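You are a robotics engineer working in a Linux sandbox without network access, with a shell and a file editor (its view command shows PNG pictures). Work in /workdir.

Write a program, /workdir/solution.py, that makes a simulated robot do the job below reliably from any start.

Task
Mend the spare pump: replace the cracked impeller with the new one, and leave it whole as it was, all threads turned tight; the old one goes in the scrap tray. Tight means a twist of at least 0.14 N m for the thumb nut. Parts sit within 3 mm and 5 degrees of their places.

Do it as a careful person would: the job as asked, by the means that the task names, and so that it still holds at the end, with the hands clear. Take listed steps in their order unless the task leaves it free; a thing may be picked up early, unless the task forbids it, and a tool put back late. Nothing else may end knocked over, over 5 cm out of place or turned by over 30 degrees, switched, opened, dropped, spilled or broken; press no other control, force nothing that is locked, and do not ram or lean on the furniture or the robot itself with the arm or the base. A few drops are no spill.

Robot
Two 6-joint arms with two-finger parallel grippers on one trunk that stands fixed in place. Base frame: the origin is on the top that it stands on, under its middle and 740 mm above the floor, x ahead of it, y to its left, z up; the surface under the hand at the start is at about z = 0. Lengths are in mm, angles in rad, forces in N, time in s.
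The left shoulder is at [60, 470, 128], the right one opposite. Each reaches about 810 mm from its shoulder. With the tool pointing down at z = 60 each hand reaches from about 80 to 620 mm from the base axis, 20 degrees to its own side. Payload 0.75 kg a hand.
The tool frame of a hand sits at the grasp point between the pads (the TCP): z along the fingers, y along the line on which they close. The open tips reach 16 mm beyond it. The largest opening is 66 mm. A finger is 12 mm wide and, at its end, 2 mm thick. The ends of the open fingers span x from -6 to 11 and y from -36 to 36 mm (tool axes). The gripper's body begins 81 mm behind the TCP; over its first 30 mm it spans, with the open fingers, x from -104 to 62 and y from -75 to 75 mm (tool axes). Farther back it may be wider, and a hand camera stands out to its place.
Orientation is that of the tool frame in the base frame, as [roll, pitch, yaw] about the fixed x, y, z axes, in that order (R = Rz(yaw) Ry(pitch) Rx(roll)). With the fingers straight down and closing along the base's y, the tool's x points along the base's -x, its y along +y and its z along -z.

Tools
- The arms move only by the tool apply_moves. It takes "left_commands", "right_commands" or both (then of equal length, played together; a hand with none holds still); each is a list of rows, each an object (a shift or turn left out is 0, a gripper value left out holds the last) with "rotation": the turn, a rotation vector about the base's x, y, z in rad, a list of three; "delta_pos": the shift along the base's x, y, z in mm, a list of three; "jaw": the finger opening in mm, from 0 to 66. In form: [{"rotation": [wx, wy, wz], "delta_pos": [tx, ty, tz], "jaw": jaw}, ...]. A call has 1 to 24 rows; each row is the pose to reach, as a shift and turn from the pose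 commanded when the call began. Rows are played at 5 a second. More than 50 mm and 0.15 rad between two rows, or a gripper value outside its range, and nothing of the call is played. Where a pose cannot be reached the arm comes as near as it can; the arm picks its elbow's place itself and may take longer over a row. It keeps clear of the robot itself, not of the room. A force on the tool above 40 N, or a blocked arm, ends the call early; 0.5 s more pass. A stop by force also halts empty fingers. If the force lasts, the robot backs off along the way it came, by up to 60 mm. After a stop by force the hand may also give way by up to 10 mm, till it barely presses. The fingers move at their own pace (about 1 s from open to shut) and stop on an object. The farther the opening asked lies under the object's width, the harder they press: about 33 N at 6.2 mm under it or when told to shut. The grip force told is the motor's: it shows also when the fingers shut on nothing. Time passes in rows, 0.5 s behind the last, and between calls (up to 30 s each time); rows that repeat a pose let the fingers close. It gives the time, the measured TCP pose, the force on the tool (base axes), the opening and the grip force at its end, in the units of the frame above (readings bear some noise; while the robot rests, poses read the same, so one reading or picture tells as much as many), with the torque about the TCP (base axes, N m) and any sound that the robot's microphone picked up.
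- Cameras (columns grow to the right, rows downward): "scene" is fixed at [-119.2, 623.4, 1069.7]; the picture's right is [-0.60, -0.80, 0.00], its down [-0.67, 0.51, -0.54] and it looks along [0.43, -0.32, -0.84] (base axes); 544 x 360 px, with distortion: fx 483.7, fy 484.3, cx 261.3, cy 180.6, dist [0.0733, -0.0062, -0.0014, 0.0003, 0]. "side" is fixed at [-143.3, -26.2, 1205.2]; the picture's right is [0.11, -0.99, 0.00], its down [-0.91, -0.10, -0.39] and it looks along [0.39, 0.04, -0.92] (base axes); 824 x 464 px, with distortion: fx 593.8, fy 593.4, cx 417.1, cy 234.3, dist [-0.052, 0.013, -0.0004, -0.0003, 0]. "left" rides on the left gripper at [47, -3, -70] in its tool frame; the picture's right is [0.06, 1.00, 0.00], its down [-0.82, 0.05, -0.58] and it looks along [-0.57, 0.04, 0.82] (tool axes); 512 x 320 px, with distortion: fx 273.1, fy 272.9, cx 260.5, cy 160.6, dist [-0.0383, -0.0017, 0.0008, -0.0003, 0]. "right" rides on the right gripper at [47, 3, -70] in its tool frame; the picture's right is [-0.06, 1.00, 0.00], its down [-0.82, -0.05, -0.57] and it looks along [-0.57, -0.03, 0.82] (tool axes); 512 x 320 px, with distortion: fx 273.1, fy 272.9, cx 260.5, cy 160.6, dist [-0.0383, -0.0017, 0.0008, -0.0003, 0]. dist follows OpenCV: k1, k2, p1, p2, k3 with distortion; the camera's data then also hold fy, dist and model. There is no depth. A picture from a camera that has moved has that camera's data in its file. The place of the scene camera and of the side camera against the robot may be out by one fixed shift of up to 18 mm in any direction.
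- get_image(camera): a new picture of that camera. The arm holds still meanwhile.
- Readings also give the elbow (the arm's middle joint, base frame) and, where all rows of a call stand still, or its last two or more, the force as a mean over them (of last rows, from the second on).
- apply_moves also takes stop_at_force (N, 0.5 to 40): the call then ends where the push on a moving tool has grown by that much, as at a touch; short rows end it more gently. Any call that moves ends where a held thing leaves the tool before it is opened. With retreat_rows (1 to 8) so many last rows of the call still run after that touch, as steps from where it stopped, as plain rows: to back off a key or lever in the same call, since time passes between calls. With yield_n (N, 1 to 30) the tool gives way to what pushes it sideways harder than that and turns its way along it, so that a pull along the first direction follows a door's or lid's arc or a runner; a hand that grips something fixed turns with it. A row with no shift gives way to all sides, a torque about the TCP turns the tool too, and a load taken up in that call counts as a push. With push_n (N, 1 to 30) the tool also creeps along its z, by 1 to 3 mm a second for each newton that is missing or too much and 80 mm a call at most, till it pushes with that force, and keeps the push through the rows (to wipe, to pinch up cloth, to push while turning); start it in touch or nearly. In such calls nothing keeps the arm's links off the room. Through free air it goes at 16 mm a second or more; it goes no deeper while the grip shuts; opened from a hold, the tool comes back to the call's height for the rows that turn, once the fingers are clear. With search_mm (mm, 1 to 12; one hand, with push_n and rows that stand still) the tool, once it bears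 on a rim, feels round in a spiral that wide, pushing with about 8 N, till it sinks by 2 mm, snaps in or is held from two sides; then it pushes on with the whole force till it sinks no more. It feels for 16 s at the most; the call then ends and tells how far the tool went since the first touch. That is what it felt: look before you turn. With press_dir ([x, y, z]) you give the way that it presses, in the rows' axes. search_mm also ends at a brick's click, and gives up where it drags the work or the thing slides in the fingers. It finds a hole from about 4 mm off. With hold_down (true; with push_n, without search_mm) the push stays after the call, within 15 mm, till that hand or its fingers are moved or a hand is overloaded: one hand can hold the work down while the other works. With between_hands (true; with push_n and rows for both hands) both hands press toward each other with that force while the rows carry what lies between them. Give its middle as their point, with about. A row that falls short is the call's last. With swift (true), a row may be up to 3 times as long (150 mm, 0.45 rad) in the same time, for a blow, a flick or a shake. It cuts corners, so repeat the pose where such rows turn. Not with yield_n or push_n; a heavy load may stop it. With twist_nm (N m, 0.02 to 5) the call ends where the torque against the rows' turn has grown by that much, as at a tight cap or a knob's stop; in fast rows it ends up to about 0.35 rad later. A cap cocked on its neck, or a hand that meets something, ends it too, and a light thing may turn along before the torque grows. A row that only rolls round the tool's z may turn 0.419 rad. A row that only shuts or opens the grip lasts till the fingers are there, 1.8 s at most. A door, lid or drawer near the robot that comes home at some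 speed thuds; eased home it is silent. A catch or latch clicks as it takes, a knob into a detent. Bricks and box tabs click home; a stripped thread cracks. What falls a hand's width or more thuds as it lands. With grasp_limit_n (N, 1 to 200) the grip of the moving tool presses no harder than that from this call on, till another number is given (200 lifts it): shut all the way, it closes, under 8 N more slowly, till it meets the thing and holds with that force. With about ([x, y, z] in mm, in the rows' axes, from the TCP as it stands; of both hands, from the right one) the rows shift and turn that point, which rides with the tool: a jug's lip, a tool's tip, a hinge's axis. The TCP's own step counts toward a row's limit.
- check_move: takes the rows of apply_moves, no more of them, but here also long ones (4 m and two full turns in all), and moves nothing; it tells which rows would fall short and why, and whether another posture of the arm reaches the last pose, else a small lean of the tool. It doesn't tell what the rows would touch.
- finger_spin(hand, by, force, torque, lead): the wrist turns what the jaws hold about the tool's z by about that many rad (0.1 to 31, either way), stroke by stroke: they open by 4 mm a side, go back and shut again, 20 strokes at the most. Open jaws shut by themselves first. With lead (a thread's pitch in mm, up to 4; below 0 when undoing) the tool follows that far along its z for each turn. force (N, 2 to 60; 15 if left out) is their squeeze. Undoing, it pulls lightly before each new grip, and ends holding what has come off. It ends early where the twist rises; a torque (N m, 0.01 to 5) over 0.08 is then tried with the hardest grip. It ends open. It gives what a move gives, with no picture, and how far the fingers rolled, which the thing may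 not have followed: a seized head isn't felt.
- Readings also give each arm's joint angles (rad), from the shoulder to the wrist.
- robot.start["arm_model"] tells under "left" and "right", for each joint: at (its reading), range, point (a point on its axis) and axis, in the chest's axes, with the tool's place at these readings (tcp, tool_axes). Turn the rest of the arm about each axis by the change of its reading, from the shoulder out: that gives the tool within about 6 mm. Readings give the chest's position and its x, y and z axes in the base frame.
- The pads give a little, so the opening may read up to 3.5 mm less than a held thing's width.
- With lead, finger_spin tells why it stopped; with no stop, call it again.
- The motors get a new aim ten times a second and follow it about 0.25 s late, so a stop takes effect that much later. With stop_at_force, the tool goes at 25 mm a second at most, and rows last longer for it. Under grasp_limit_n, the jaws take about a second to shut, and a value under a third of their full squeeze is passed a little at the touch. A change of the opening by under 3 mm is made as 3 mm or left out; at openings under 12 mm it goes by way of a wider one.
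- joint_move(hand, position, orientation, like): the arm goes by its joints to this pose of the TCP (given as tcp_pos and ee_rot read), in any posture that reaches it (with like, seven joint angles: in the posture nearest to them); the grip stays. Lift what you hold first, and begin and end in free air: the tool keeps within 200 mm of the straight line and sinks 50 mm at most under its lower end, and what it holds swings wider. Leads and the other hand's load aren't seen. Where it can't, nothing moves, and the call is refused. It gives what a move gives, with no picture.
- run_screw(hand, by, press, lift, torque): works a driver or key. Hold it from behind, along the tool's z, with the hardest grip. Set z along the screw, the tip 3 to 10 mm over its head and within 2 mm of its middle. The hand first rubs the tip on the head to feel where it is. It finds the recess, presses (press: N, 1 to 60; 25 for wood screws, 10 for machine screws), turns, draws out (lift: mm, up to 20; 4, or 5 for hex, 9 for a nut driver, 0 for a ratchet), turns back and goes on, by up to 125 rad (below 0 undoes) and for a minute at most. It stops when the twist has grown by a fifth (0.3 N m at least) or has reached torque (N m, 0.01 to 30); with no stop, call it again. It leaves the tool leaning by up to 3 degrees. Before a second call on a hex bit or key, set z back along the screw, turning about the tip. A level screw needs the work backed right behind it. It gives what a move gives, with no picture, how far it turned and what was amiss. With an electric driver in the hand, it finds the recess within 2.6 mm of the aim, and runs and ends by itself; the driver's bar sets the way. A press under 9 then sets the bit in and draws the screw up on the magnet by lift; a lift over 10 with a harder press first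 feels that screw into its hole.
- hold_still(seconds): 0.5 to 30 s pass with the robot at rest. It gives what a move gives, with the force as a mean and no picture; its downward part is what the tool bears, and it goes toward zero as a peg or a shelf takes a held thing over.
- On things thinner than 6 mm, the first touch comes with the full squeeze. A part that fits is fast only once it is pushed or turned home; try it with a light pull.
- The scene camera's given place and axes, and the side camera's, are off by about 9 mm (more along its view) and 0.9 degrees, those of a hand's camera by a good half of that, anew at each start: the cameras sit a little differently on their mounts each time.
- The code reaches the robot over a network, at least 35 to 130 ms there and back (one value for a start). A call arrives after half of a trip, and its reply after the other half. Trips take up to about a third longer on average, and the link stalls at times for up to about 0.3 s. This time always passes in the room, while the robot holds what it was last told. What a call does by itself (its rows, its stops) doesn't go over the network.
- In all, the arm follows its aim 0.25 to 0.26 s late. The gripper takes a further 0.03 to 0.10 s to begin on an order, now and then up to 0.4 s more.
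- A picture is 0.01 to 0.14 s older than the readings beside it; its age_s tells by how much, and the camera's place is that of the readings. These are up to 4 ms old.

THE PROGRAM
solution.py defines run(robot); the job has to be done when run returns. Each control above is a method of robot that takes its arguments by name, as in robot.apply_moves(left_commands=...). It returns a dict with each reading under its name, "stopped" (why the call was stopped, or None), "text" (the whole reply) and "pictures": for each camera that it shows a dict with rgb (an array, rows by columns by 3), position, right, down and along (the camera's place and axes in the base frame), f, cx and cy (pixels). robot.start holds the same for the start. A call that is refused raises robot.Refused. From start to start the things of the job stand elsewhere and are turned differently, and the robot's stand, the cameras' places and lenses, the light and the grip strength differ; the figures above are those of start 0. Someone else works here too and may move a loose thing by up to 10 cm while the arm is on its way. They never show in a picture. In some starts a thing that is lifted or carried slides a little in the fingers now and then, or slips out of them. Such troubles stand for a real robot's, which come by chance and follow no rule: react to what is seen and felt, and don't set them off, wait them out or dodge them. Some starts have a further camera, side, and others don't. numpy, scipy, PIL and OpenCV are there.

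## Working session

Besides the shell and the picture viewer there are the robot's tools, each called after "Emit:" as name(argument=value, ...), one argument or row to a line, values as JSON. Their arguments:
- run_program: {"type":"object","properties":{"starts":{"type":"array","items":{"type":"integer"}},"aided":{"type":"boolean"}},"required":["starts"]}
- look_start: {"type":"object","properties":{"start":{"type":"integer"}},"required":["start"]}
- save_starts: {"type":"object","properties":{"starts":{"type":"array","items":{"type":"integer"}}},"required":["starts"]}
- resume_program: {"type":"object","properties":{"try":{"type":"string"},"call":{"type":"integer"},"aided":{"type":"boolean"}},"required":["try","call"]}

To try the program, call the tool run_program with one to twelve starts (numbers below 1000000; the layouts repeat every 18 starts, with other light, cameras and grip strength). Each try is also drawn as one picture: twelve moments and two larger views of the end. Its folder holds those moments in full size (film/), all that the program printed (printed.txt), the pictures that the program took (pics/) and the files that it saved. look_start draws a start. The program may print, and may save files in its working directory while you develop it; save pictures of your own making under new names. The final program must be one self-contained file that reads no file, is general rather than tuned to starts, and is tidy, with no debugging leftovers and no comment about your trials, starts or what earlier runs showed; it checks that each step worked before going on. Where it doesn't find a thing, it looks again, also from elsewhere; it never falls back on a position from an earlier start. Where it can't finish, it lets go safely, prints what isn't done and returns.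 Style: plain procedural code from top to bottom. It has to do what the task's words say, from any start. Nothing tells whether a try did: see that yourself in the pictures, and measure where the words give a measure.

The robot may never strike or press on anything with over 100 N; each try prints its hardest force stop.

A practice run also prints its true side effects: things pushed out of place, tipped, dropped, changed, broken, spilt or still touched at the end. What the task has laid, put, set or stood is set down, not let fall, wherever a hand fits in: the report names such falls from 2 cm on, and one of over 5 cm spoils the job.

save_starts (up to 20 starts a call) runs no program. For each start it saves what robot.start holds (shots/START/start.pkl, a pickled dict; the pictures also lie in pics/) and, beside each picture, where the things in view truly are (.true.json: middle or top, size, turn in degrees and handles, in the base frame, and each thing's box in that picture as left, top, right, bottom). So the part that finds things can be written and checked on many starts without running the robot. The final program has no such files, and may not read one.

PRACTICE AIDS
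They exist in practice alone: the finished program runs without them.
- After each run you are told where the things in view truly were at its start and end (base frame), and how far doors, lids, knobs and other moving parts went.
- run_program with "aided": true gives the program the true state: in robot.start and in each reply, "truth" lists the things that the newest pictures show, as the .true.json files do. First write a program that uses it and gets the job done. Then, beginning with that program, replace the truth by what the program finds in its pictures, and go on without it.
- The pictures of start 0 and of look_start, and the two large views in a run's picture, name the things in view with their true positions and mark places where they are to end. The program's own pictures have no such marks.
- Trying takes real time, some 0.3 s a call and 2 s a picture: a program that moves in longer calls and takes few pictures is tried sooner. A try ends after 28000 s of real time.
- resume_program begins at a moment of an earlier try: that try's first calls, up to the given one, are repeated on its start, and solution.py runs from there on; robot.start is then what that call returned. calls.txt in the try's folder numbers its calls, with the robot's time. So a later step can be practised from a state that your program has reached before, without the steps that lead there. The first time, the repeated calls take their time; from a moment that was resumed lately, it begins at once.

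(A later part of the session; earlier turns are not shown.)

Emit:
run_program(
  starts=[0,1,2,3,4,5,6,7,8],
)

```text
start 0: the program ran to its end; ended at 36 s after 17 calls; force stops 0; side effects: none; picture: runs/022_start0/film.png
truly, at the start (base frame, mm): new impeller middle [397.0, 198.0, 11.0], turned -115.0 degrees; pump housing middle [245.0, 200.0, 117.0], turned -90.0 degrees; thumb nut middle [298.0, 200.0, 132.0], turned -90.0 degrees; thumb nut middle [230.0, 244.0, 132.0], turned -90.0 degrees; thumb nut middle [230.0, 156.0, 132.0], turned -90.0 degrees; scrap top [259.0, 66.0, 4.0], turned 178.0 degrees; leaflet middle [554.0, 503.0, 133.0], turned -94.0 degrees; scrap tray middle [259.0, 66.0, 14.0], turned 178.0 degrees
truly, at the end (base frame, mm): new impeller middle [397.0, 198.0, 11.0], turned -115.0 degrees; pump housing middle [245.0, 200.0, 117.0], turned -90.0 degrees; shaft cap middle [250.0, 200.0, 114.0], turned -90.0 degrees; thumb nut middle [298.0, 200.0, 132.0], turned -90.0 degrees; thumb nut middle [230.0, 244.0, 132.0], turned -90.0 degrees; thumb nut middle [230.0, 156.0, 132.0], turned -90.0 degrees; cracked impeller middle [250.0, 200.0, 96.0], turned -90.0 degrees; scrap top [259.0, 66.0, 4.0], turned 178.0 degrees; scrap tray middle [259.0, 66.0, 14.0], turned 178.0 degrees; leaflet middle [554.0, 503.0, 133.0], turned -94.0 degrees
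pump [242.27 188.84] -1.6391608384345329 off [ 0.02 -0.37  0.22  5.61 -0.81 -2.37] n 6 res [0.3  0.34 0.09 0.4  0.26 0.25]
CHECKPOINT cal call 17

start 1: the program ran to its end; ended at 35 s after 17 calls; force stops 0; side effects: none; picture: runs/022_start1/film.png
truly, at the start (base frame, mm): new impeller middle [278.0, 148.0, 11.0], turned 79.0 degrees; pump housing middle [145.0, 150.0, 117.0], turned -90.0 degrees; shaft cap middle [150.0, 150.0, 114.0], turned -90.0 degrees; thumb nut middle [198.0, 150.0, 132.0], turned -90.0 degrees; thumb nut middle [130.0, 194.0, 132.0], turned -90.0 degrees; thumb nut middle [130.0, 106.0, 132.0], turned -90.0 degrees; scrap top [135.0, -70.0, 4.0], turned -90.0 degrees; leaflet middle [316.0, 569.0, 133.0], turned -93.0 degrees
truly, at the end (base frame, mm): new impeller middle [278.0, 148.0, 11.0], turned 79.0 degrees; pump housing middle [145.0, 150.0, 117.0], turned -90.0 degrees; shaft cap middle [150.0, 150.0, 114.0], turned -90.0 degrees; thumb nut middle [198.0, 150.0, 132.0], turned -90.0 degrees; thumb nut middle [130.0, 194.0, 132.0], turned -90.0 degrees; thumb nut middle [130.0, 106.0, 132.0], turned -90.0 degrees; cracked impeller middle [150.0, 150.0, 96.0], turned -90.0 degrees; scrap top [135.0, -70.0, 4.0], turned -90.0 degrees; scrap tray middle [135.0, -70.0, 14.0], turned -90.0 degrees
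pump [146.15 144.64] -1.721006714312919 off [ 0.    0.1  -0.49  2.56  0.22  1.06] n 6 res [0.21 0.38 0.14 0.66 0.39 0.52]
CHECKPOINT cal call 17

start 2: the program ran to its end; ended at 35 s after 18 calls; force stops 0; side effects: none; picture: runs/022_start2/film.png
truly, at the start (base frame, mm): new impeller middle [66.0, 134.0, 11.0], turned 161.0 degrees; pump housing middle [195.0, 100.0, 117.0], turned -90.0 degrees; thumb nut middle [248.0, 100.0, 132.0], turned -90.0 degrees; thumb nut middle [180.0, 144.0, 132.0], turned -90.0 degrees; thumb nut middle [180.0, 56.0, 132.0], turned -90.0 degrees; scrap top [185.0, -120.0, 4.0], turned -90.0 degrees; leaflet middle [491.0, 420.0, 133.0], turned -94.0 degrees
truly, at the end (base frame, mm): new impeller middle [66.0, 134.0, 11.0], turned 161.0 degrees; pump housing middle [195.0, 100.0, 117.0], turned -90.0 degrees; shaft cap middle [200.0, 100.0, 114.0], turned -90.0 degrees; thumb nut middle [248.0, 100.0, 132.0], turned -90.0 degrees; thumb nut middle [180.0, 144.0, 132.0], turned -90.0 degrees; thumb nut middle [180.0, 56.0, 132.0], turned -90.0 degrees; cracked impeller middle [200.0, 100.0, 96.0], turned -90.0 degrees; scrap top [185.0, -120.0, 4.0], turned -90.0 degrees; scrap tray middle [185.0, -120.0, 14.0], turned -90.0 degrees
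pump [194.87  92.5 ] -1.3986753251279767 off [ 0.    0.08 -0.16  3.34 -0.21 -2.25] n 6 res [0.25 0.29 0.06 0.29 0.46 0.4 ]
CHECKPOINT cal call 18

start 3: the program ran to its end; ended at 35 s after 17 calls; force stops 0; side effects: none; picture: runs/022_start3/film.png
truly, at the start (base frame, mm): new impeller middle [369.0, 162.0, 11.0], turned -120.0 degrees; pump housing middle [245.0, 200.0, 117.0], turned -90.0 degrees; thumb nut middle [298.0, 200.0, 132.0], turned -90.0 degrees; thumb nut middle [230.0, 244.0, 132.0], turned -90.0 degrees; thumb nut middle [230.0, 156.0, 132.0], turned -90.0 degrees; scrap top [235.0, -20.0, 4.0], turned -90.0 degrees; leaflet middle [471.0, 595.0, 133.0], turned -92.0 degrees
truly, at the end (base frame, mm): new impeller middle [369.0, 162.0, 11.0], turned -120.0 degrees; pump housing middle [245.0, 200.0, 117.0], turned -90.0 degrees; shaft cap middle [250.0, 200.0, 114.0], turned -90.0 degrees; thumb nut middle [298.0, 200.0, 132.0], turned -90.0 degrees; thumb nut middle [230.0, 244.0, 132.0], turned -90.0 degrees; thumb nut middle [230.0, 156.0, 132.0], turned -90.0 degrees; cracked impeller middle [250.0, 200.0, 96.0], turned -90.0 degrees; scrap top [235.0, -20.0, 4.0], turned -90.0 degrees; scrap tray middle [235.0, -20.0, 14.0], turned -90.0 degrees
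pump [248.2  204.86] 0.8292356125714203 off [ 0.    0.3  -0.25 -3.06  2.14 -2.97] n 6 res [0.27 0.23 0.11 0.39 0.25 0.43]
CHECKPOINT cal call 17

start 4: the program ran to its end; ended at 37 s after 19 calls; force stops 0; side effects: none; picture: runs/022_start4/film.png
truly, at the start (base frame, mm): new impeller middle [284.0, 312.0, 11.0], turned 168.0 degrees; pump housing middle [245.0, 150.0, 117.0], turned -90.0 degrees; thumb nut middle [298.0, 150.0, 132.0], turned -90.0 degrees; thumb nut middle [230.0, 194.0, 132.0], turned -90.0 degrees; thumb nut middle [230.0, 106.0, 132.0], turned -90.0 degrees; scrap top [235.0, -70.0, 4.0], turned -90.0 degrees; leaflet middle [548.0, 417.0, 133.0], turned -88.0 degrees
truly, at the end (base frame, mm): new impeller middle [284.0, 312.0, 11.0], turned 168.0 degrees; pump housing middle [245.0, 150.0, 117.0], turned -90.0 degrees; shaft cap middle [250.0, 150.0, 114.0], turned -90.0 degrees; thumb nut middle [298.0, 150.0, 132.0], turned -90.0 degrees; thumb nut middle [230.0, 194.0, 132.0], turned -90.0 degrees; thumb nut middle [230.0, 106.0, 132.0], turned -90.0 degrees; cracked impeller middle [250.0, 150.0, 96.0], turned -90.0 degrees; scrap top [235.0, -70.0, 4.0], turned -90.0 degrees; scrap tray middle [235.0, -70.0, 14.0], turned -90.0 degrees; leaflet middle [548.0, 417.0, 133.0], turned -88.0 degrees
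pump [242.29 143.71] -0.9397052544945611 off [ 0.02  0.07 -0.1   2.41  0.78  0.65] n 6 res [0.31 0.35 0.08 0.22 0.38 0.19]
CHECKPOINT cal call 19

start 5: the program ran to its end; ended at 36 s after 17 calls; force stops 0; side effects: none; picture: runs/022_start5/film.png
truly, at the start (base frame, mm): new impeller middle [82.0, 283.0, 11.0], turned -67.0 degrees; pump housing middle [145.0, 150.0, 117.0], turned -90.0 degrees; thumb nut middle [198.0, 150.0, 132.0], turned -90.0 degrees; thumb nut middle [130.0, 194.0, 132.0], turned -90.0 degrees; thumb nut middle [130.0, 106.0, 132.0], turned -90.0 degrees; scrap top [289.0, 147.0, 4.0], turned -80.0 degrees; leaflet middle [392.0, 472.0, 133.0], turned -71.0 degrees; scrap tray middle [289.0, 147.0, 14.0], turned -80.0 degrees
truly, at the end (base frame, mm): new impeller middle [82.0, 283.0, 11.0], turned -67.0 degrees; pump housing middle [145.0, 150.0, 117.0], turned -90.0 degrees; shaft cap middle [150.0, 150.0, 114.0], turned -90.0 degrees; thumb nut middle [198.0, 150.0, 132.0], turned -90.0 degrees; thumb nut middle [130.0, 194.0, 132.0], turned -90.0 degrees; thumb nut middle [130.0, 106.0, 132.0], turned -90.0 degrees; cracked impeller middle [150.0, 150.0, 96.0], turned -90.0 degrees; scrap top [289.0, 147.0, 4.0], turned -80.0 degrees; scrap tray middle [289.0, 147.0, 14.0], turned -80.0 degrees; leaflet middle [392.0, 472.0, 133.0], turned -71.0 degrees
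pump [138.31 145.56] -0.976675010767586 off [ 0.02 -0.22 -0.34  2.42  2.01  0.33] n 6 res [0.27 0.35 0.15 0.32 0.55 0.23]
CHECKPOINT cal call 17

start 6: the program ran to its end; ended at 37 s after 19 calls; force stops 0; side effects: none; picture: runs/022_start6/film.png
truly, at the start (base frame, mm): new impeller middle [318.0, 285.0, 11.0], turned -131.0 degrees; pump housing middle [195.0, 100.0, 117.0], turned -90.0 degrees; thumb nut middle [248.0, 100.0, 132.0], turned -90.0 degrees; thumb nut middle [180.0, 144.0, 132.0], turned -90.0 degrees; thumb nut middle [180.0, 56.0, 132.0], turned -90.0 degrees; scrap top [185.0, -120.0, 4.0], turned -90.0 degrees; leaflet middle [508.0, 426.0, 133.0], turned -87.0 degrees
truly, at the end (base frame, mm): new impeller middle [318.0, 285.0, 11.0], turned -131.0 degrees; pump housing middle [195.0, 100.0, 117.0], turned -90.0 degrees; shaft cap middle [200.0, 100.0, 114.0], turned -90.0 degrees; thumb nut middle [248.0, 100.0, 132.0], turned -90.0 degrees; thumb nut middle [180.0, 144.0, 132.0], turned -90.0 degrees; thumb nut middle [180.0, 56.0, 132.0], turned -90.0 degrees; cracked impeller middle [200.0, 100.0, 96.0], turned -90.0 degrees; scrap top [185.0, -120.0, 4.0], turned -90.0 degrees; scrap tray middle [185.0, -120.0, 14.0], turned -90.0 degrees
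pump [203.96 101.36] 0.4629101605616825 off [ 0.01  0.42 -0.47 -1.75  0.24 -1.74] n 6 res [0.28 0.3  0.09 0.52 0.44 0.21]
CHECKPOINT cal call 19

start 7: the program ran to its end; ended at 35 s after 17 calls; force stops 0; side effects: none; picture: runs/022_start7/film.png
truly, at the start (base frame, mm): new impeller middle [65.0, 297.0, 11.0], turned -132.0 degrees; pump housing middle [245.0, 150.0, 117.0], turned -90.0 degrees; thumb nut middle [298.0, 150.0, 132.0], turned -90.0 degrees; thumb nut middle [230.0, 194.0, 132.0], turned -90.0 degrees; thumb nut middle [230.0, 106.0, 132.0], turned -90.0 degrees; scrap top [235.0, -70.0, 4.0], turned -90.0 degrees; leaflet middle [502.0, 441.0, 133.0], turned -82.0 degrees
truly, at the end (base frame, mm): new impeller middle [65.0, 297.0, 11.0], turned -132.0 degrees; pump housing middle [245.0, 150.0, 117.0], turned -90.0 degrees; shaft cap middle [250.0, 150.0, 114.0], turned -90.0 degrees; thumb nut middle [298.0, 150.0, 132.0], turned -90.0 degrees; thumb nut middle [230.0, 194.0, 132.0], turned -90.0 degrees; thumb nut middle [230.0, 106.0, 132.0], turned -90.0 degrees; cracked impeller middle [250.0, 150.0, 96.0], turned -90.0 degrees; scrap top [235.0, -70.0, 4.0], turned -90.0 degrees; scrap tray middle [235.0, -70.0, 14.0], turned -90.0 degrees; leaflet middle [502.0, 441.0, 133.0], turned -82.0 degrees
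pump [243.19 145.76] -0.7662177441408213 off [ 0.01  0.57 -0.6   1.23  2.32 -4.07] n 6 res [0.3  0.36 0.11 0.51 0.4  0.27]
CHECKPOINT cal call 17

start 8: the program ran to its end; ended at 34 s after 17 calls; force stops 0; side effects: none; picture: runs/022_start8/film.png
truly, at the start (base frame, mm): new impeller middle [225.0, 276.0, 11.0], turned 4.0 degrees; pump housing middle [195.0, 100.0, 117.0], turned -90.0 degrees; shaft cap middle [200.0, 100.0, 114.0], turned -90.0 degrees; thumb nut middle [248.0, 100.0, 132.0], turned -90.0 degrees; thumb nut middle [180.0, 144.0, 132.0], turned -90.0 degrees; thumb nut middle [180.0, 56.0, 132.0], turned -90.0 degrees; scrap top [185.0, -120.0, 4.0], turned -90.0 degrees; leaflet middle [397.0, 334.0, 133.0], turned -90.0 degrees
truly, at the end (base frame, mm): new impeller middle [225.0, 276.0, 11.0], turned 4.0 degrees; pump housing middle [195.0, 100.0, 117.0], turned -90.0 degrees; shaft cap middle [200.0, 100.0, 114.0], turned -90.0 degrees; thumb nut middle [248.0, 100.0, 132.0], turned -90.0 degrees; thumb nut middle [180.0, 144.0, 132.0], turned -90.0 degrees; thumb nut middle [180.0, 56.0, 132.0], turned -90.0 degrees; cracked impeller middle [200.0, 100.0, 96.0], turned -90.0 degrees; scrap top [185.0, -120.0, 4.0], turned -90.0 degrees; scrap tray middle [185.0, -120.0, 14.0], turned -90.0 degrees; leaflet middle [397.0, 334.0, 133.0], turned -90.0 degrees
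pump [211.45 105.26] 1.0469603019302465 off [ 0.01  0.37 -0.64 -2.94 -1.2   1.87] n 6 res [0.29 0.31 0.14 0.32 0.51 0.35]
CHECKPOINT cal call 17
```

Emit:
run_program(
  starts=[9,10,11,12,13,14,15,16,17],
)

```text
start 9: the program ran to its end; ended at 39 s after 20 calls; force stops 0; side effects: none; picture: runs/023_start9/film.png
truly, at the start (base frame, mm): new impeller middle [345.0, 28.0, 11.0], turned 47.0 degrees; pump housing middle [195.0, 50.0, 117.0], turned -90.0 degrees; thumb nut middle [248.0, 50.0, 132.0], turned -90.0 degrees; thumb nut middle [180.0, 94.0, 132.0], turned -90.0 degrees; thumb nut middle [180.0, 6.0, 132.0], turned -90.0 degrees; scrap top [185.0, -170.0, 4.0], turned -90.0 degrees; scrap tray middle [185.0, -170.0, 14.0], turned -90.0 degrees; leaflet middle [419.0, 428.0, 133.0], turned -82.0 degrees
truly, at the end (base frame, mm): new impeller middle [345.0, 28.0, 11.0], turned 47.0 degrees; pump housing middle [195.0, 50.0, 117.0], turned -90.0 degrees; shaft cap middle [200.0, 50.0, 114.0], turned -90.0 degrees; thumb nut middle [248.0, 50.0, 132.0], turned -90.0 degrees; thumb nut middle [180.0, 94.0, 132.0], turned -90.0 degrees; thumb nut middle [180.0, 6.0, 132.0], turned -90.0 degrees; cracked impeller middle [200.0, 50.0, 96.0], turned -90.0 degrees; scrap top [185.0, -170.0, 4.0], turned -90.0 degrees; scrap tray middle [185.0, -170.0, 14.0], turned -90.0 degrees
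   #1 apply_moves | right joints allow a turn about the tool's z of: [2.967, -2.967]
pump [190.65  44.24] -1.2783424454827816 off [-0.01  0.11 -0.54  2.77  1.23  0.18] n 6 res [0.29 0.32 0.08 0.25 0.3  0.54]
CHECKPOINT cal call 20

start 10: the program ran to its end; ended at 34 s after 17 calls; force stops 0; side effects: none; picture: runs/023_start10/film.png
truly, at the start (base frame, mm): new impeller middle [315.0, 383.0, 11.0], turned -133.0 degrees; pump housing middle [245.0, 150.0, 117.0], turned -90.0 degrees; shaft cap middle [250.0, 150.0, 114.0], turned -90.0 degrees; thumb nut middle [298.0, 150.0, 132.0], turned -90.0 degrees; thumb nut middle [230.0, 194.0, 132.0], turned -90.0 degrees; thumb nut middle [230.0, 106.0, 132.0], turned -90.0 degrees; scrap top [235.0, -70.0, 4.0], turned -90.0 degrees; leaflet middle [542.0, 437.0, 133.0], turned -83.0 degrees
truly, at the end (base frame, mm): new impeller middle [315.0, 383.0, 11.0], turned -133.0 degrees; pump housing middle [245.0, 150.0, 117.0], turned -90.0 degrees; shaft cap middle [250.0, 150.0, 114.0], turned -90.0 degrees; thumb nut middle [298.0, 150.0, 132.0], turned -90.0 degrees; thumb nut middle [230.0, 194.0, 132.0], turned -90.0 degrees; thumb nut middle [230.0, 106.0, 132.0], turned -90.0 degrees; cracked impeller middle [250.0, 150.0, 96.0], turned -90.0 degrees; scrap top [235.0, -70.0, 4.0], turned -90.0 degrees; scrap tray middle [235.0, -70.0, 14.0], turned -90.0 degrees; leaflet middle [542.0, 437.0, 133.0], turned -83.0 degrees
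pump [256.35 150.58] -0.2692636387530046 off [ 0.01  0.23 -0.37 -0.53 -1.38 -0.83] n 6 res [0.22 0.31 0.15 0.41 0.3  0.29]
CHECKPOINT cal call 17

start 11: the program ran to its end; ended at 37 s after 17 calls; force stops 0; side effects: none; picture: runs/023_start11/film.png
truly, at the start (base frame, mm): new impeller middle [270.0, 343.0, 11.0], turned -110.0 degrees; pump housing middle [245.0, 200.0, 117.0], turned -90.0 degrees; thumb nut middle [298.0, 200.0, 132.0], turned -90.0 degrees; thumb nut middle [230.0, 244.0, 132.0], turned -90.0 degrees; thumb nut middle [230.0, 156.0, 132.0], turned -90.0 degrees; scrap top [235.0, -20.0, 4.0], turned -90.0 degrees; leaflet middle [528.0, 390.0, 133.0], turned -98.0 degrees
truly, at the end (base frame, mm): new impeller middle [270.0, 343.0, 11.0], turned -110.0 degrees; pump housing middle [245.0, 200.0, 117.0], turned -90.0 degrees; shaft cap middle [250.0, 200.0, 114.0], turned -90.0 degrees; thumb nut middle [298.0, 200.0, 132.0], turned -90.0 degrees; thumb nut middle [230.0, 244.0, 132.0], turned -90.0 degrees; thumb nut middle [230.0, 156.0, 132.0], turned -90.0 degrees; cracked impeller middle [250.0, 200.0, 96.0], turned -90.0 degrees; scrap top [235.0, -20.0, 4.0], turned -90.0 degrees; scrap tray middle [235.0, -20.0, 14.0], turned -90.0 degrees; leaflet middle [528.0, 390.0, 133.0], turned -98.0 degrees
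pump [262.04 192.19] -0.8226763124521889 off [ 0.02  0.54 -0.79  2.8  -3.6   0.12] n 6 res [0.27 0.29 0.1  0.53 0.3  0.14]
CHECKPOINT cal call 17

start 12: the program ran to its end; ended at 34 s after 17 calls; force stops 0; side effects: none; picture: runs/023_start12/film.png
truly, at the start (base frame, mm): new impeller middle [155.0, 324.0, 11.0], turned 166.0 degrees; pump housing middle [145.0, 150.0, 117.0], turned -90.0 degrees; thumb nut middle [198.0, 150.0, 132.0], turned -90.0 degrees; thumb nut middle [130.0, 194.0, 132.0], turned -90.0 degrees; thumb nut middle [130.0, 106.0, 132.0], turned -90.0 degrees; scrap top [135.0, -70.0, 4.0], turned -90.0 degrees; leaflet middle [418.0, 410.0, 133.0], turned -81.0 degrees
truly, at the end (base frame, mm): new impeller middle [155.0, 324.0, 11.0], turned 166.0 degrees; pump housing middle [145.0, 150.0, 117.0], turned -90.0 degrees; shaft cap middle [150.0, 150.0, 114.0], turned -90.0 degrees; thumb nut middle [198.0, 150.0, 132.0], turned -90.0 degrees; thumb nut middle [130.0, 194.0, 132.0], turned -90.0 degrees; thumb nut middle [130.0, 106.0, 132.0], turned -90.0 degrees; cracked impeller middle [150.0, 150.0, 96.0], turned -90.0 degrees; scrap top [135.0, -70.0, 4.0], turned -90.0 degrees; scrap tray middle [135.0, -70.0, 14.0], turned -90.0 degrees; leaflet middle [418.0, 410.0, 133.0], turned -81.0 degrees
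pump [155.26 153.8 ] 0.22401733281202174 off [-0.    0.11  0.   -2.69  0.2  -2.55] n 6 res [0.34 0.3  0.1  0.28 0.67 0.39]
CHECKPOINT cal call 17

start 13: the program ran to its end; ended at 36 s after 17 calls; force stops 0; side effects: none; picture: runs/023_start13/film.png
truly, at the start (base frame, mm): new impeller middle [10.0, 244.0, 11.0], turned 152.0 degrees; pump housing middle [145.0, 150.0, 117.0], turned -90.0 degrees; thumb nut middle [198.0, 150.0, 132.0], turned -90.0 degrees; thumb nut middle [130.0, 194.0, 132.0], turned -90.0 degrees; thumb nut middle [130.0, 106.0, 132.0], turned -90.0 degrees; scrap top [135.0, -70.0, 4.0], turned -90.0 degrees; leaflet middle [387.0, 385.0, 133.0], turned -77.0 degrees
truly, at the end (base frame, mm): new impeller middle [10.0, 244.0, 11.0], turned 152.0 degrees; pump housing middle [145.0, 150.0, 117.0], turned -90.0 degrees; shaft cap middle [150.0, 150.0, 114.0], turned -90.0 degrees; thumb nut middle [198.0, 150.0, 132.0], turned -90.0 degrees; thumb nut middle [130.0, 194.0, 132.0], turned -90.0 degrees; thumb nut middle [130.0, 106.0, 132.0], turned -90.0 degrees; cracked impeller middle [150.0, 150.0, 96.0], turned -90.0 degrees; scrap top [135.0, -70.0, 4.0], turned -90.0 degrees; scrap tray middle [135.0, -70.0, 14.0], turned -90.0 degrees; leaflet middle [387.0, 385.0, 133.0], turned -77.0 degrees
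pump [138.52 139.63] -2.6482458994850546 off [ 0.    0.18 -0.35  6.21  0.53 -0.8 ] n 6 res [0.29 0.37 0.1  0.65 0.39 0.36]
CHECKPOINT cal call 17

start 14: the program ran to its end; ended at 38 s after 19 calls; force stops 0; side effects: none; picture: runs/023_start14/film.png
truly, at the start (base frame, mm): new impeller middle [305.0, 16.0, 11.0], turned -29.0 degrees; pump housing middle [145.0, 50.0, 117.0], turned -90.0 degrees; thumb nut middle [198.0, 50.0, 132.0], turned -90.0 degrees; thumb nut middle [130.0, 94.0, 132.0], turned -90.0 degrees; thumb nut middle [130.0, 6.0, 132.0], turned -90.0 degrees; scrap top [135.0, -170.0, 4.0], turned -90.0 degrees; leaflet middle [390.0, 364.0, 133.0], turned -96.0 degrees; scrap tray middle [135.0, -170.0, 14.0], turned -90.0 degrees
truly, at the end (base frame, mm): new impeller middle [305.0, 16.0, 11.0], turned -29.0 degrees; pump housing middle [145.0, 50.0, 117.0], turned -90.0 degrees; shaft cap middle [150.0, 50.0, 114.0], turned -90.0 degrees; thumb nut middle [198.0, 50.0, 132.0], turned -90.0 degrees; thumb nut middle [130.0, 94.0, 132.0], turned -90.0 degrees; thumb nut middle [130.0, 6.0, 132.0], turned -90.0 degrees; cracked impeller middle [150.0, 50.0, 96.0], turned -90.0 degrees; scrap top [135.0, -170.0, 4.0], turned -90.0 degrees; scrap tray middle [135.0, -170.0, 14.0], turned -90.0 degrees; leaflet middle [390.0, 364.0, 133.0], turned -96.0 degrees
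   #1 apply_moves | right joints allow a turn about the tool's z of: [2.967, -2.967]
pump [146.26  48.46] 0.13751355367386503 off [ 0.01  0.24 -0.55 -0.37  1.48  2.29] n 6 res [0.33 0.33 0.1  0.27 0.32 0.36]
CHECKPOINT cal call 19

start 15: the program ran to its end; ended at 35 s after 17 calls; force stops 0; side effects: none; picture: runs/023_start15/film.png
truly, at the start (base frame, mm): new impeller middle [181.0, 302.0, 11.0], turned -145.0 degrees; pump housing middle [145.0, 150.0, 117.0], turned -90.0 degrees; thumb nut middle [198.0, 150.0, 132.0], turned -90.0 degrees; thumb nut middle [130.0, 194.0, 132.0], turned -90.0 degrees; thumb nut middle [130.0, 106.0, 132.0], turned -90.0 degrees; scrap top [135.0, -70.0, 4.0], turned -90.0 degrees; leaflet middle [417.0, 418.0, 133.0], turned -93.0 degrees
truly, at the end (base frame, mm): new impeller middle [181.0, 302.0, 11.0], turned -145.0 degrees; pump housing middle [145.0, 150.0, 117.0], turned -90.0 degrees; shaft cap middle [150.0, 150.0, 114.0], turned -90.0 degrees; thumb nut middle [198.0, 150.0, 132.0], turned -90.0 degrees; thumb nut middle [130.0, 194.0, 132.0], turned -90.0 degrees; thumb nut middle [130.0, 106.0, 132.0], turned -90.0 degrees; cracked impeller middle [150.0, 150.0, 96.0], turned -90.0 degrees; scrap top [135.0, -70.0, 4.0], turned -90.0 degrees; scrap tray middle [135.0, -70.0, 14.0], turned -90.0 degrees; leaflet middle [417.0, 418.0, 133.0], turned -93.0 degrees
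pump [148.74 144.87] -1.064049006827403 off [-0.01  0.19 -0.64  2.18 -0.22  0.82] n 6 res [0.32 0.32 0.18 0.34 0.47 0.22]
CHECKPOINT cal call 17

start 16: the program ran to its end; ended at 38 s after 20 calls; force stops 0; side effects: none; picture: runs/023_start16/film.png
truly, at the start (base frame, mm): new impeller middle [122.0, 274.0, 11.0], turned -85.0 degrees; pump housing middle [145.0, 0.0, 117.0], turned -90.0 degrees; shaft cap middle [150.0, 0.0, 114.0], turned -90.0 degrees; thumb nut middle [198.0, 0.0, 132.0], turned -90.0 degrees; thumb nut middle [130.0, 44.0, 132.0], turned -90.0 degrees; thumb nut middle [130.0, -44.0, 132.0], turned -90.0 degrees; scrap top [135.0, -220.0, 4.0], turned -90.0 degrees; leaflet middle [433.0, 344.0, 133.0], turned -98.0 degrees; scrap tray middle [135.0, -220.0, 14.0], turned -90.0 degrees
truly, at the end (base frame, mm): new impeller middle [122.0, 274.0, 11.0], turned -85.0 degrees; pump housing middle [145.0, 0.0, 117.0], turned -90.0 degrees; shaft cap middle [150.0, 0.0, 114.0], turned -90.0 degrees; thumb nut middle [198.0, 0.0, 132.0], turned -90.0 degrees; thumb nut middle [130.0, 44.0, 132.0], turned -90.0 degrees; thumb nut middle [130.0, -44.0, 132.0], turned -90.0 degrees; cracked impeller middle [150.0, 0.0, 96.0], turned -90.0 degrees; scrap top [135.0, -220.0, 4.0], turned -90.0 degrees; scrap tray middle [135.0, -220.0, 14.0], turned -90.0 degrees
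   #1 apply_moves | right joints allow a turn about the tool's z of: [2.967, -2.967]
pump [152.27   1.99] 0.8526121880957241 off [ 0.01 -0.08 -0.28 -1.68  0.86  3.43] n 6 res [0.28 0.28 0.1  0.4  0.67 0.56]
CHECKPOINT cal call 20

start 17: the program ran to its end; ended at 35 s after 17 calls; force stops 0; side effects: none; picture: runs/023_start17/film.png
truly, at the start (base frame, mm): new impeller middle [153.0, 279.0, 11.0], turned -108.0 degrees; pump housing middle [145.0, 150.0, 117.0], turned -90.0 degrees; thumb nut middle [198.0, 150.0, 132.0], turned -90.0 degrees; thumb nut middle [130.0, 194.0, 132.0], turned -90.0 degrees; thumb nut middle [130.0, 106.0, 132.0], turned -90.0 degrees; scrap top [135.0, -70.0, 4.0], turned -90.0 degrees; leaflet middle [385.0, 322.0, 133.0], turned -95.0 degrees
truly, at the end (base frame, mm): new impeller middle [153.0, 279.0, 11.0], turned -108.0 degrees; pump housing middle [145.0, 150.0, 117.0], turned -90.0 degrees; shaft cap middle [150.0, 150.0, 114.0], turned -90.0 degrees; thumb nut middle [198.0, 150.0, 132.0], turned -90.0 degrees; thumb nut middle [130.0, 194.0, 132.0], turned -90.0 degrees; thumb nut middle [130.0, 106.0, 132.0], turned -90.0 degrees; cracked impeller middle [150.0, 150.0, 96.0], turned -90.0 degrees; scrap top [135.0, -70.0, 4.0], turned -90.0 degrees; scrap tray middle [135.0, -70.0, 14.0], turned -90.0 degrees; leaflet middle [385.0, 322.0, 133.0], turned -95.0 degrees
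pump [149.45 149.75] -0.06378563361535976 off [ 0.   -0.06 -0.26 -0.04  0.25  3.77] n 6 res [0.34 0.32 0.12 0.27 0.43 0.33]
CHECKPOINT cal call 17
```

```bash
cd /workdir; ls; cat build.sh; wc -l src/* tools/*; cat src/10_head.py src/20_vision.py
```

```text
__pycache__
build.sh
pics
runs
shots
solution.py
src
start0
tools
view
#!/bin/bash
# usage: build.sh [experiment file]
cd /workdir
if [ -z "$1" ]; then cat src/[0-9]*.py > solution.py; else cat src/[0-9]*.py src/dev.py src/x0.py $1 > solution.py; fi
cat src/[0-9]*.py > tools/lib.py
python3 -m py_compile solution.py
    88 src/10_head.py
   177 src/20_vision.py
    76 src/30_shapes.py
   179 src/40_arm.py
   206 src/50_calib.py
    55 src/dev.py
     1 src/x0.py
     8 src/x1.py
     5 tools/Ts.pkl
    37 tools/base.py
    59 tools/fing1.py
    56 tools/fric.py
    18 tools/g2.py
    32 tools/g3.py
    17 tools/g4.py
    99 tools/geo1.py
    46 tools/geofit.py
    41 tools/kin1.py
   726 tools/lib.py
    16 tools/obs.py
     9 tools/sheet.py
    16 tools/show.py
    10 tools/t_cand.py
    77 tools/vis.py
  2054 total
"""Replace the pump's impeller with the left hand, guided by its camera.

Lengths are in mm and angles in rad. Poses are 4x4 matrices in the base frame.
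The frame of each part has its origin on the part's axis, at its underside.
"""
from types import SimpleNamespace

import cv2
import numpy as np
from numpy.linalg import inv, norm
from scipy.optimize import least_squares
from scipy.spatial.transform import Rotation

# The pump, in its own frame: origin on the table under the shaft, outlet toward -x.
DECK = 83.0
STUD_ANGLES = np.radians([0.0, 115.0, -115.0])
STUD_CIRCLE = 48.0
STUD_TOP = 132.5
NUT_SEAT = 123.7

# The hand.
DOWN = np.diag([-1.0, 1.0, -1.0])
TIP = 16.0
JOINTS = [0, 1, 3, 4, 5, 6]
SHAKE = np.array([8.0, 0.0, 0.0, 8.0, 0.0, 25.0]) / 1000
SAG = np.array([0.0, 7.0, 8.0, 0.0, 0.0, 0.0]) / 1000
TRAVEL = 250.0

S = SimpleNamespace()


class Failed(Exception):
    """A step did not work and cannot be put right."""


class Slipped(Failed):
    """The held part has left the fingers."""


# ---------------------------------------------------------------- geometry

def frame(rotation=np.eye(3), origin=(0, 0, 0)):
    pose = np.eye(4)
    pose[:3, :3] = rotation
    pose[:3, 3] = origin
    return pose


def shift(x=0.0, y=0.0, z=0.0):
    return frame(origin=(x, y, z))


def turn(vector):
    return Rotation.from_rotvec(vector).as_matrix()


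def spin(angle):
    return frame(turn([0, 0, angle]))


def rotvec(matrix):
    return Rotation.from_matrix(matrix[:3, :3]).as_rotvec()


def nudge(six):
    return frame(turn(six[:3]), six[3:])


def apply(pose, points):
    return np.asarray(points, float) @ pose[:3, :3].T + pose[:3, 3]


def heading(pose):
    return np.arctan2(pose[1, 0], pose[0, 0])


def wrap(angle, period=2 * np.pi):
    return (angle + period / 2) % period - period / 2


def hand_down(position, yaw):
    """The tool pointing straight down, its camera looking toward the direction yaw."""
    return frame(turn([0, 0, yaw]) @ DOWN, position)


def hand_yaw(pose):
    return np.arctan2(-pose[0, 1], pose[1, 1])


# ---------------------------------------------------------------- pictures

def project(view, points):
    """Pixels of points that are given in the camera's frame."""
    depth = np.maximum(points[..., 2], 1.0)
    x, y = points[..., 0] / depth, points[..., 1] / depth
    k1, k2, p1, p2 = view.dist[:4]
    r2 = np.minimum(x * x + y * y, 2.0)
    k = 1 + k1 * r2 + k2 * r2 * r2
    u = x * k + 2 * p1 * x * y + p2 * (r2 + 2 * x * x)
    v = y * k + p1 * (r2 + 2 * y * y) + 2 * p2 * x * y
    return np.stack([u, v], -1) * view.focal + view.centre


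def pixels(view, points):
    return project(view, apply(inv(view.pose), points))


def sample(image, uv, outside=None):
    """Values of an image at an array of pixels of any shape."""
    flat = uv.reshape(-1, 2).astype(np.float32)
    grid = np.resize(flat, (len(flat) // 1024 + 1, 1024, 2))
    border = cv2.BORDER_REPLICATE if outside is None else cv2.BORDER_CONSTANT
    values = cv2.remap(image, grid, None, cv2.INTER_LINEAR, borderMode=border, borderValue=outside or 0)
    return values.reshape((-1,) + image.shape[2:])[:len(flat)].reshape(uv.shape[:-1] + image.shape[2:])


def make_view(picture):
    """A picture as brightness, red against blue and green against both, with its camera."""
    log = np.log(cv2.GaussianBlur(picture["rgb"].astype(np.float32), (0, 0), 0.6) + 25)
    red, green, blue = cv2.split(log)
    axes = np.array([picture["right"], picture["down"], picture["along"]]).T
    return SimpleNamespace(
        colour=cv2.merge([(red + green + blue) / 3, red - blue, green - (red + blue) / 2]),
        pose=frame(turn(rotvec(axes)), picture["position"]),
        focal=np.array([picture["f"], picture.get("fy", picture["f"])]),
        centre=np.array([picture["cx"], picture["cy"]]),
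        dist=np.array(picture.get("dist", np.zeros(5)), float),
        blind=np.pad(np.zeros(np.array(red.shape) - 6, np.float32), 3, constant_values=1))


# ---------------------------------------------------------------- fitting shapes to pictures
# A shape is a list of items (kind, pose, sizes...). "drum" and "block" are solids that hide
# what lies behind them; the other kinds are edges that should show in a picture.

def placed(shape, pose):
    return [(item[0], pose @ item[1]) + item[2:] for item in shape]


def solids(shape):
    return [item for item in shape if item[0] in ("drum", "block")]


def hidden(points, eye, shape):
    """Which of the points the solids of a shape hide from the eye."""
    out = np.zeros(len(points), bool)
    for kind, pose, *size in solids(shape):
        local = inv(pose)
        start = apply(local, eye)
        ray = apply(local, points) - start
        length = norm(ray, axis=1)
        ray = ray / length[:, None] + 1e-9
        if kind == "drum":
            radius, bottom, top = size
            a = ray[:, 0] ** 2 + ray[:, 1] ** 2
            b = ray[:, :2] @ start[:2]
            root = np.sqrt(np.maximum(b * b - a * (start[:2] @ start[:2] - (radius - 0.15) ** 2), 0))
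            ends = (np.array([[bottom + 0.1], [top - 0.1]]) - start[2]) / ray[:, 2]
            enter = np.maximum((-b - root) / a, ends.min(0))
            leave = np.minimum((-b + root) / a, ends.max(0))
        else:
            ends = (np.array([np.add(size[0], 0.1), np.add(size[1], -0.1)])[:, None] - start) / ray
            enter, leave = ends.min(0).max(1), ends.max(0).min(1)
        out |= (leave > np.maximum(enter, 0)) & (enter < length - 0.6)
    return out


def outline(shape, eye):
    """Points along the edges of a shape as seen from the eye, and the edges' directions there."""
    points, directions = [np.zeros((0, 3))], [np.zeros((0, 3))]
    for kind, pose, *size in shape:
        if kind in ("drum", "block"):
            continue
        x, y, _ = apply(inv(pose), eye)
        steps = (np.arange(size[-1]) + 0.5) / size[-1]
        if kind == "line":
            start, end = np.array(size[:2], float)
            along = start + steps[:, None] * (end - start)
            way = np.tile((end - start) / norm(end - start), (len(steps), 1))
        elif kind == "sides":
            radius, bottom, top = size[:3]
            if np.hypot(x, y) < 1.3 * radius:
                continue
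            angle = np.repeat(np.arctan2(y, x) + np.array([1, -1]) * np.arccos(radius / np.hypot(x, y)), len(steps))
            along = np.c_[radius * np.cos(angle), radius * np.sin(angle), np.tile(bottom + steps * (top - bottom), 2)]
            way = np.tile([0.0, 0.0, 1.0], (len(angle), 1))
        else:
            radius, height = size[:2]
            angle = 2 * np.pi * steps
            near = x * np.cos(angle) + y * np.sin(angle) > radius
            angle = angle[{"ring": near | ~near, "near": near, "far": ~near}[kind]]
            along = np.c_[radius * np.cos(angle), radius * np.sin(angle), np.full(len(angle), height)]
            way = np.c_[-np.sin(angle), np.cos(angle), np.zeros(len(angle))]
        points.append(apply(pose, along))
        directions.append(way @ pose[:3, :3].T)
    return np.vstack(points), np.vstack(directions)


def edges_in_view(view, shape, pose, others=()):
    """The edge points of a shape that the camera can see, their pixels and their normals."""
    to_camera = inv(view.pose) @ pose
    eye = inv(to_camera)[:3, 3]
    points, directions = outline(shape, eye)
    uv = project(view, apply(to_camera, points))
    along = project(view, apply(to_camera, points + 0.1 * directions)) - uv
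    normal = along[:, ::-1] * [1, -1] / (norm(along, axis=1)[:, None] + 1e-9)
    seen = sample(view.blind, uv, 1) < 0.1
    seen[seen] = ~hidden(points[seen], eye, list(shape) + placed(others, inv(pose)))
    return points[seen], uv[seen], normal[seen]


def edge_offsets(view, uv, normal, reach):
    """For each point, how far along its normal the picture has steps in colour (inf: none)."""
    steps = np.arange(-reach - 1.5, reach + 1.51, 0.5)
    line = uv[:, None] + normal[:, None] * steps[:, None]
    aside = (normal[:, ::-1] * [1, -1])[:, None]
    profile = np.mean([sample(view.colour, line + k * aside) for k in (-1, 0, 1)], 0)
    slope = norm(profile[:, 4:] - profile[:, :-4], axis=2) / 2
    before, here, after = slope[:, :-2], slope[:, 1:-1], slope[:, 2:]
    peak = (here >= before) & (here > after) & (here > 0.03) & (here > 0.3 * slope.max(1)[:, None])
    offset = steps[3:-3] + 0.25 * (before - after) / np.minimum(before - 2 * here + after, -1e-9)
    return np.where(peak, offset, np.inf)


def slide_onto_edges(view, shape, pose, reach, others=()):
    """The pose shifted across the view to where the shape's outline meets the most contrast."""
    points, uv, normal = edges_in_view(view, shape, pose, others)
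    if len(points) < 10:
        return pose
    keep = slice(None, None, len(points) // 200 + 1)
    grid = np.linspace(-reach, reach, 2 * int(reach / 1.5) + 1)
    moves = np.stack(np.meshgrid(grid, grid), -1).reshape(-1, 2)
    at, across = uv[keep, None] + moves, 1.5 * normal[keep, None]
    smooth = cv2.GaussianBlur(view.colour, (0, 0), 1.0)
    contrast = norm(sample(smooth, at + across) - sample(smooth, at - across), axis=2)
    best = moves[(np.minimum(contrast, 0.3) * (1 - sample(view.blind, at, 1))).mean(0).argmax()]
    depth = np.median(apply(inv(view.pose) @ pose, points)[:, 2])
    return shift(*view.pose[:3, :2] @ (best * depth / view.focal)) @ pose


def fit_shape(view, shape, pose, slack, others=(), reaches=(6, 4, 3, 2), prior=None):
    """Fit a shape's pose to the picture's edges, held to the prior by the six slacks.

    Returns the pose and the share of the shape's visible edges that the picture shows.
    """
    prior = pose if prior is None else prior
    stiffness = 1 / np.square(slack)
    to_camera = inv(view.pose)
    for reach in reaches:
        points, uv, normal = edges_in_view(view, shape, pose, others)
        if len(points) < 12:
            return pose, 0.0
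        offsets = edge_offsets(view, uv, normal, reach)
        for _ in range(4):
            now = project(view, apply(to_camera @ pose, points))
            gaps = offsets - ((now - uv) * normal).sum(1)[:, None]
            gap = np.clip(gaps[np.arange(len(gaps)), np.abs(gaps).argmin(1)], -99, 99)
            weight = (np.abs(gap) < reach) / (1 + (3 * gap / reach) ** 2)
            slope = np.stack([((project(view, apply(to_camera @ pose @ nudge(e), points)) - now) * normal).sum(1)
                              for e in np.eye(6) * 1e-4], 1) / 1e-4
            off = inv(prior) @ pose
            pull = stiffness * np.r_[rotvec(off), off[:3, 3]]
            pose = pose @ nudge(np.linalg.solve(slope.T @ (slope * weight[:, None]) + np.diag(stiffness),
                                                slope.T @ (weight * gap) - pull))
    return pose, float(np.mean(np.abs(gap) < 1.0))
```

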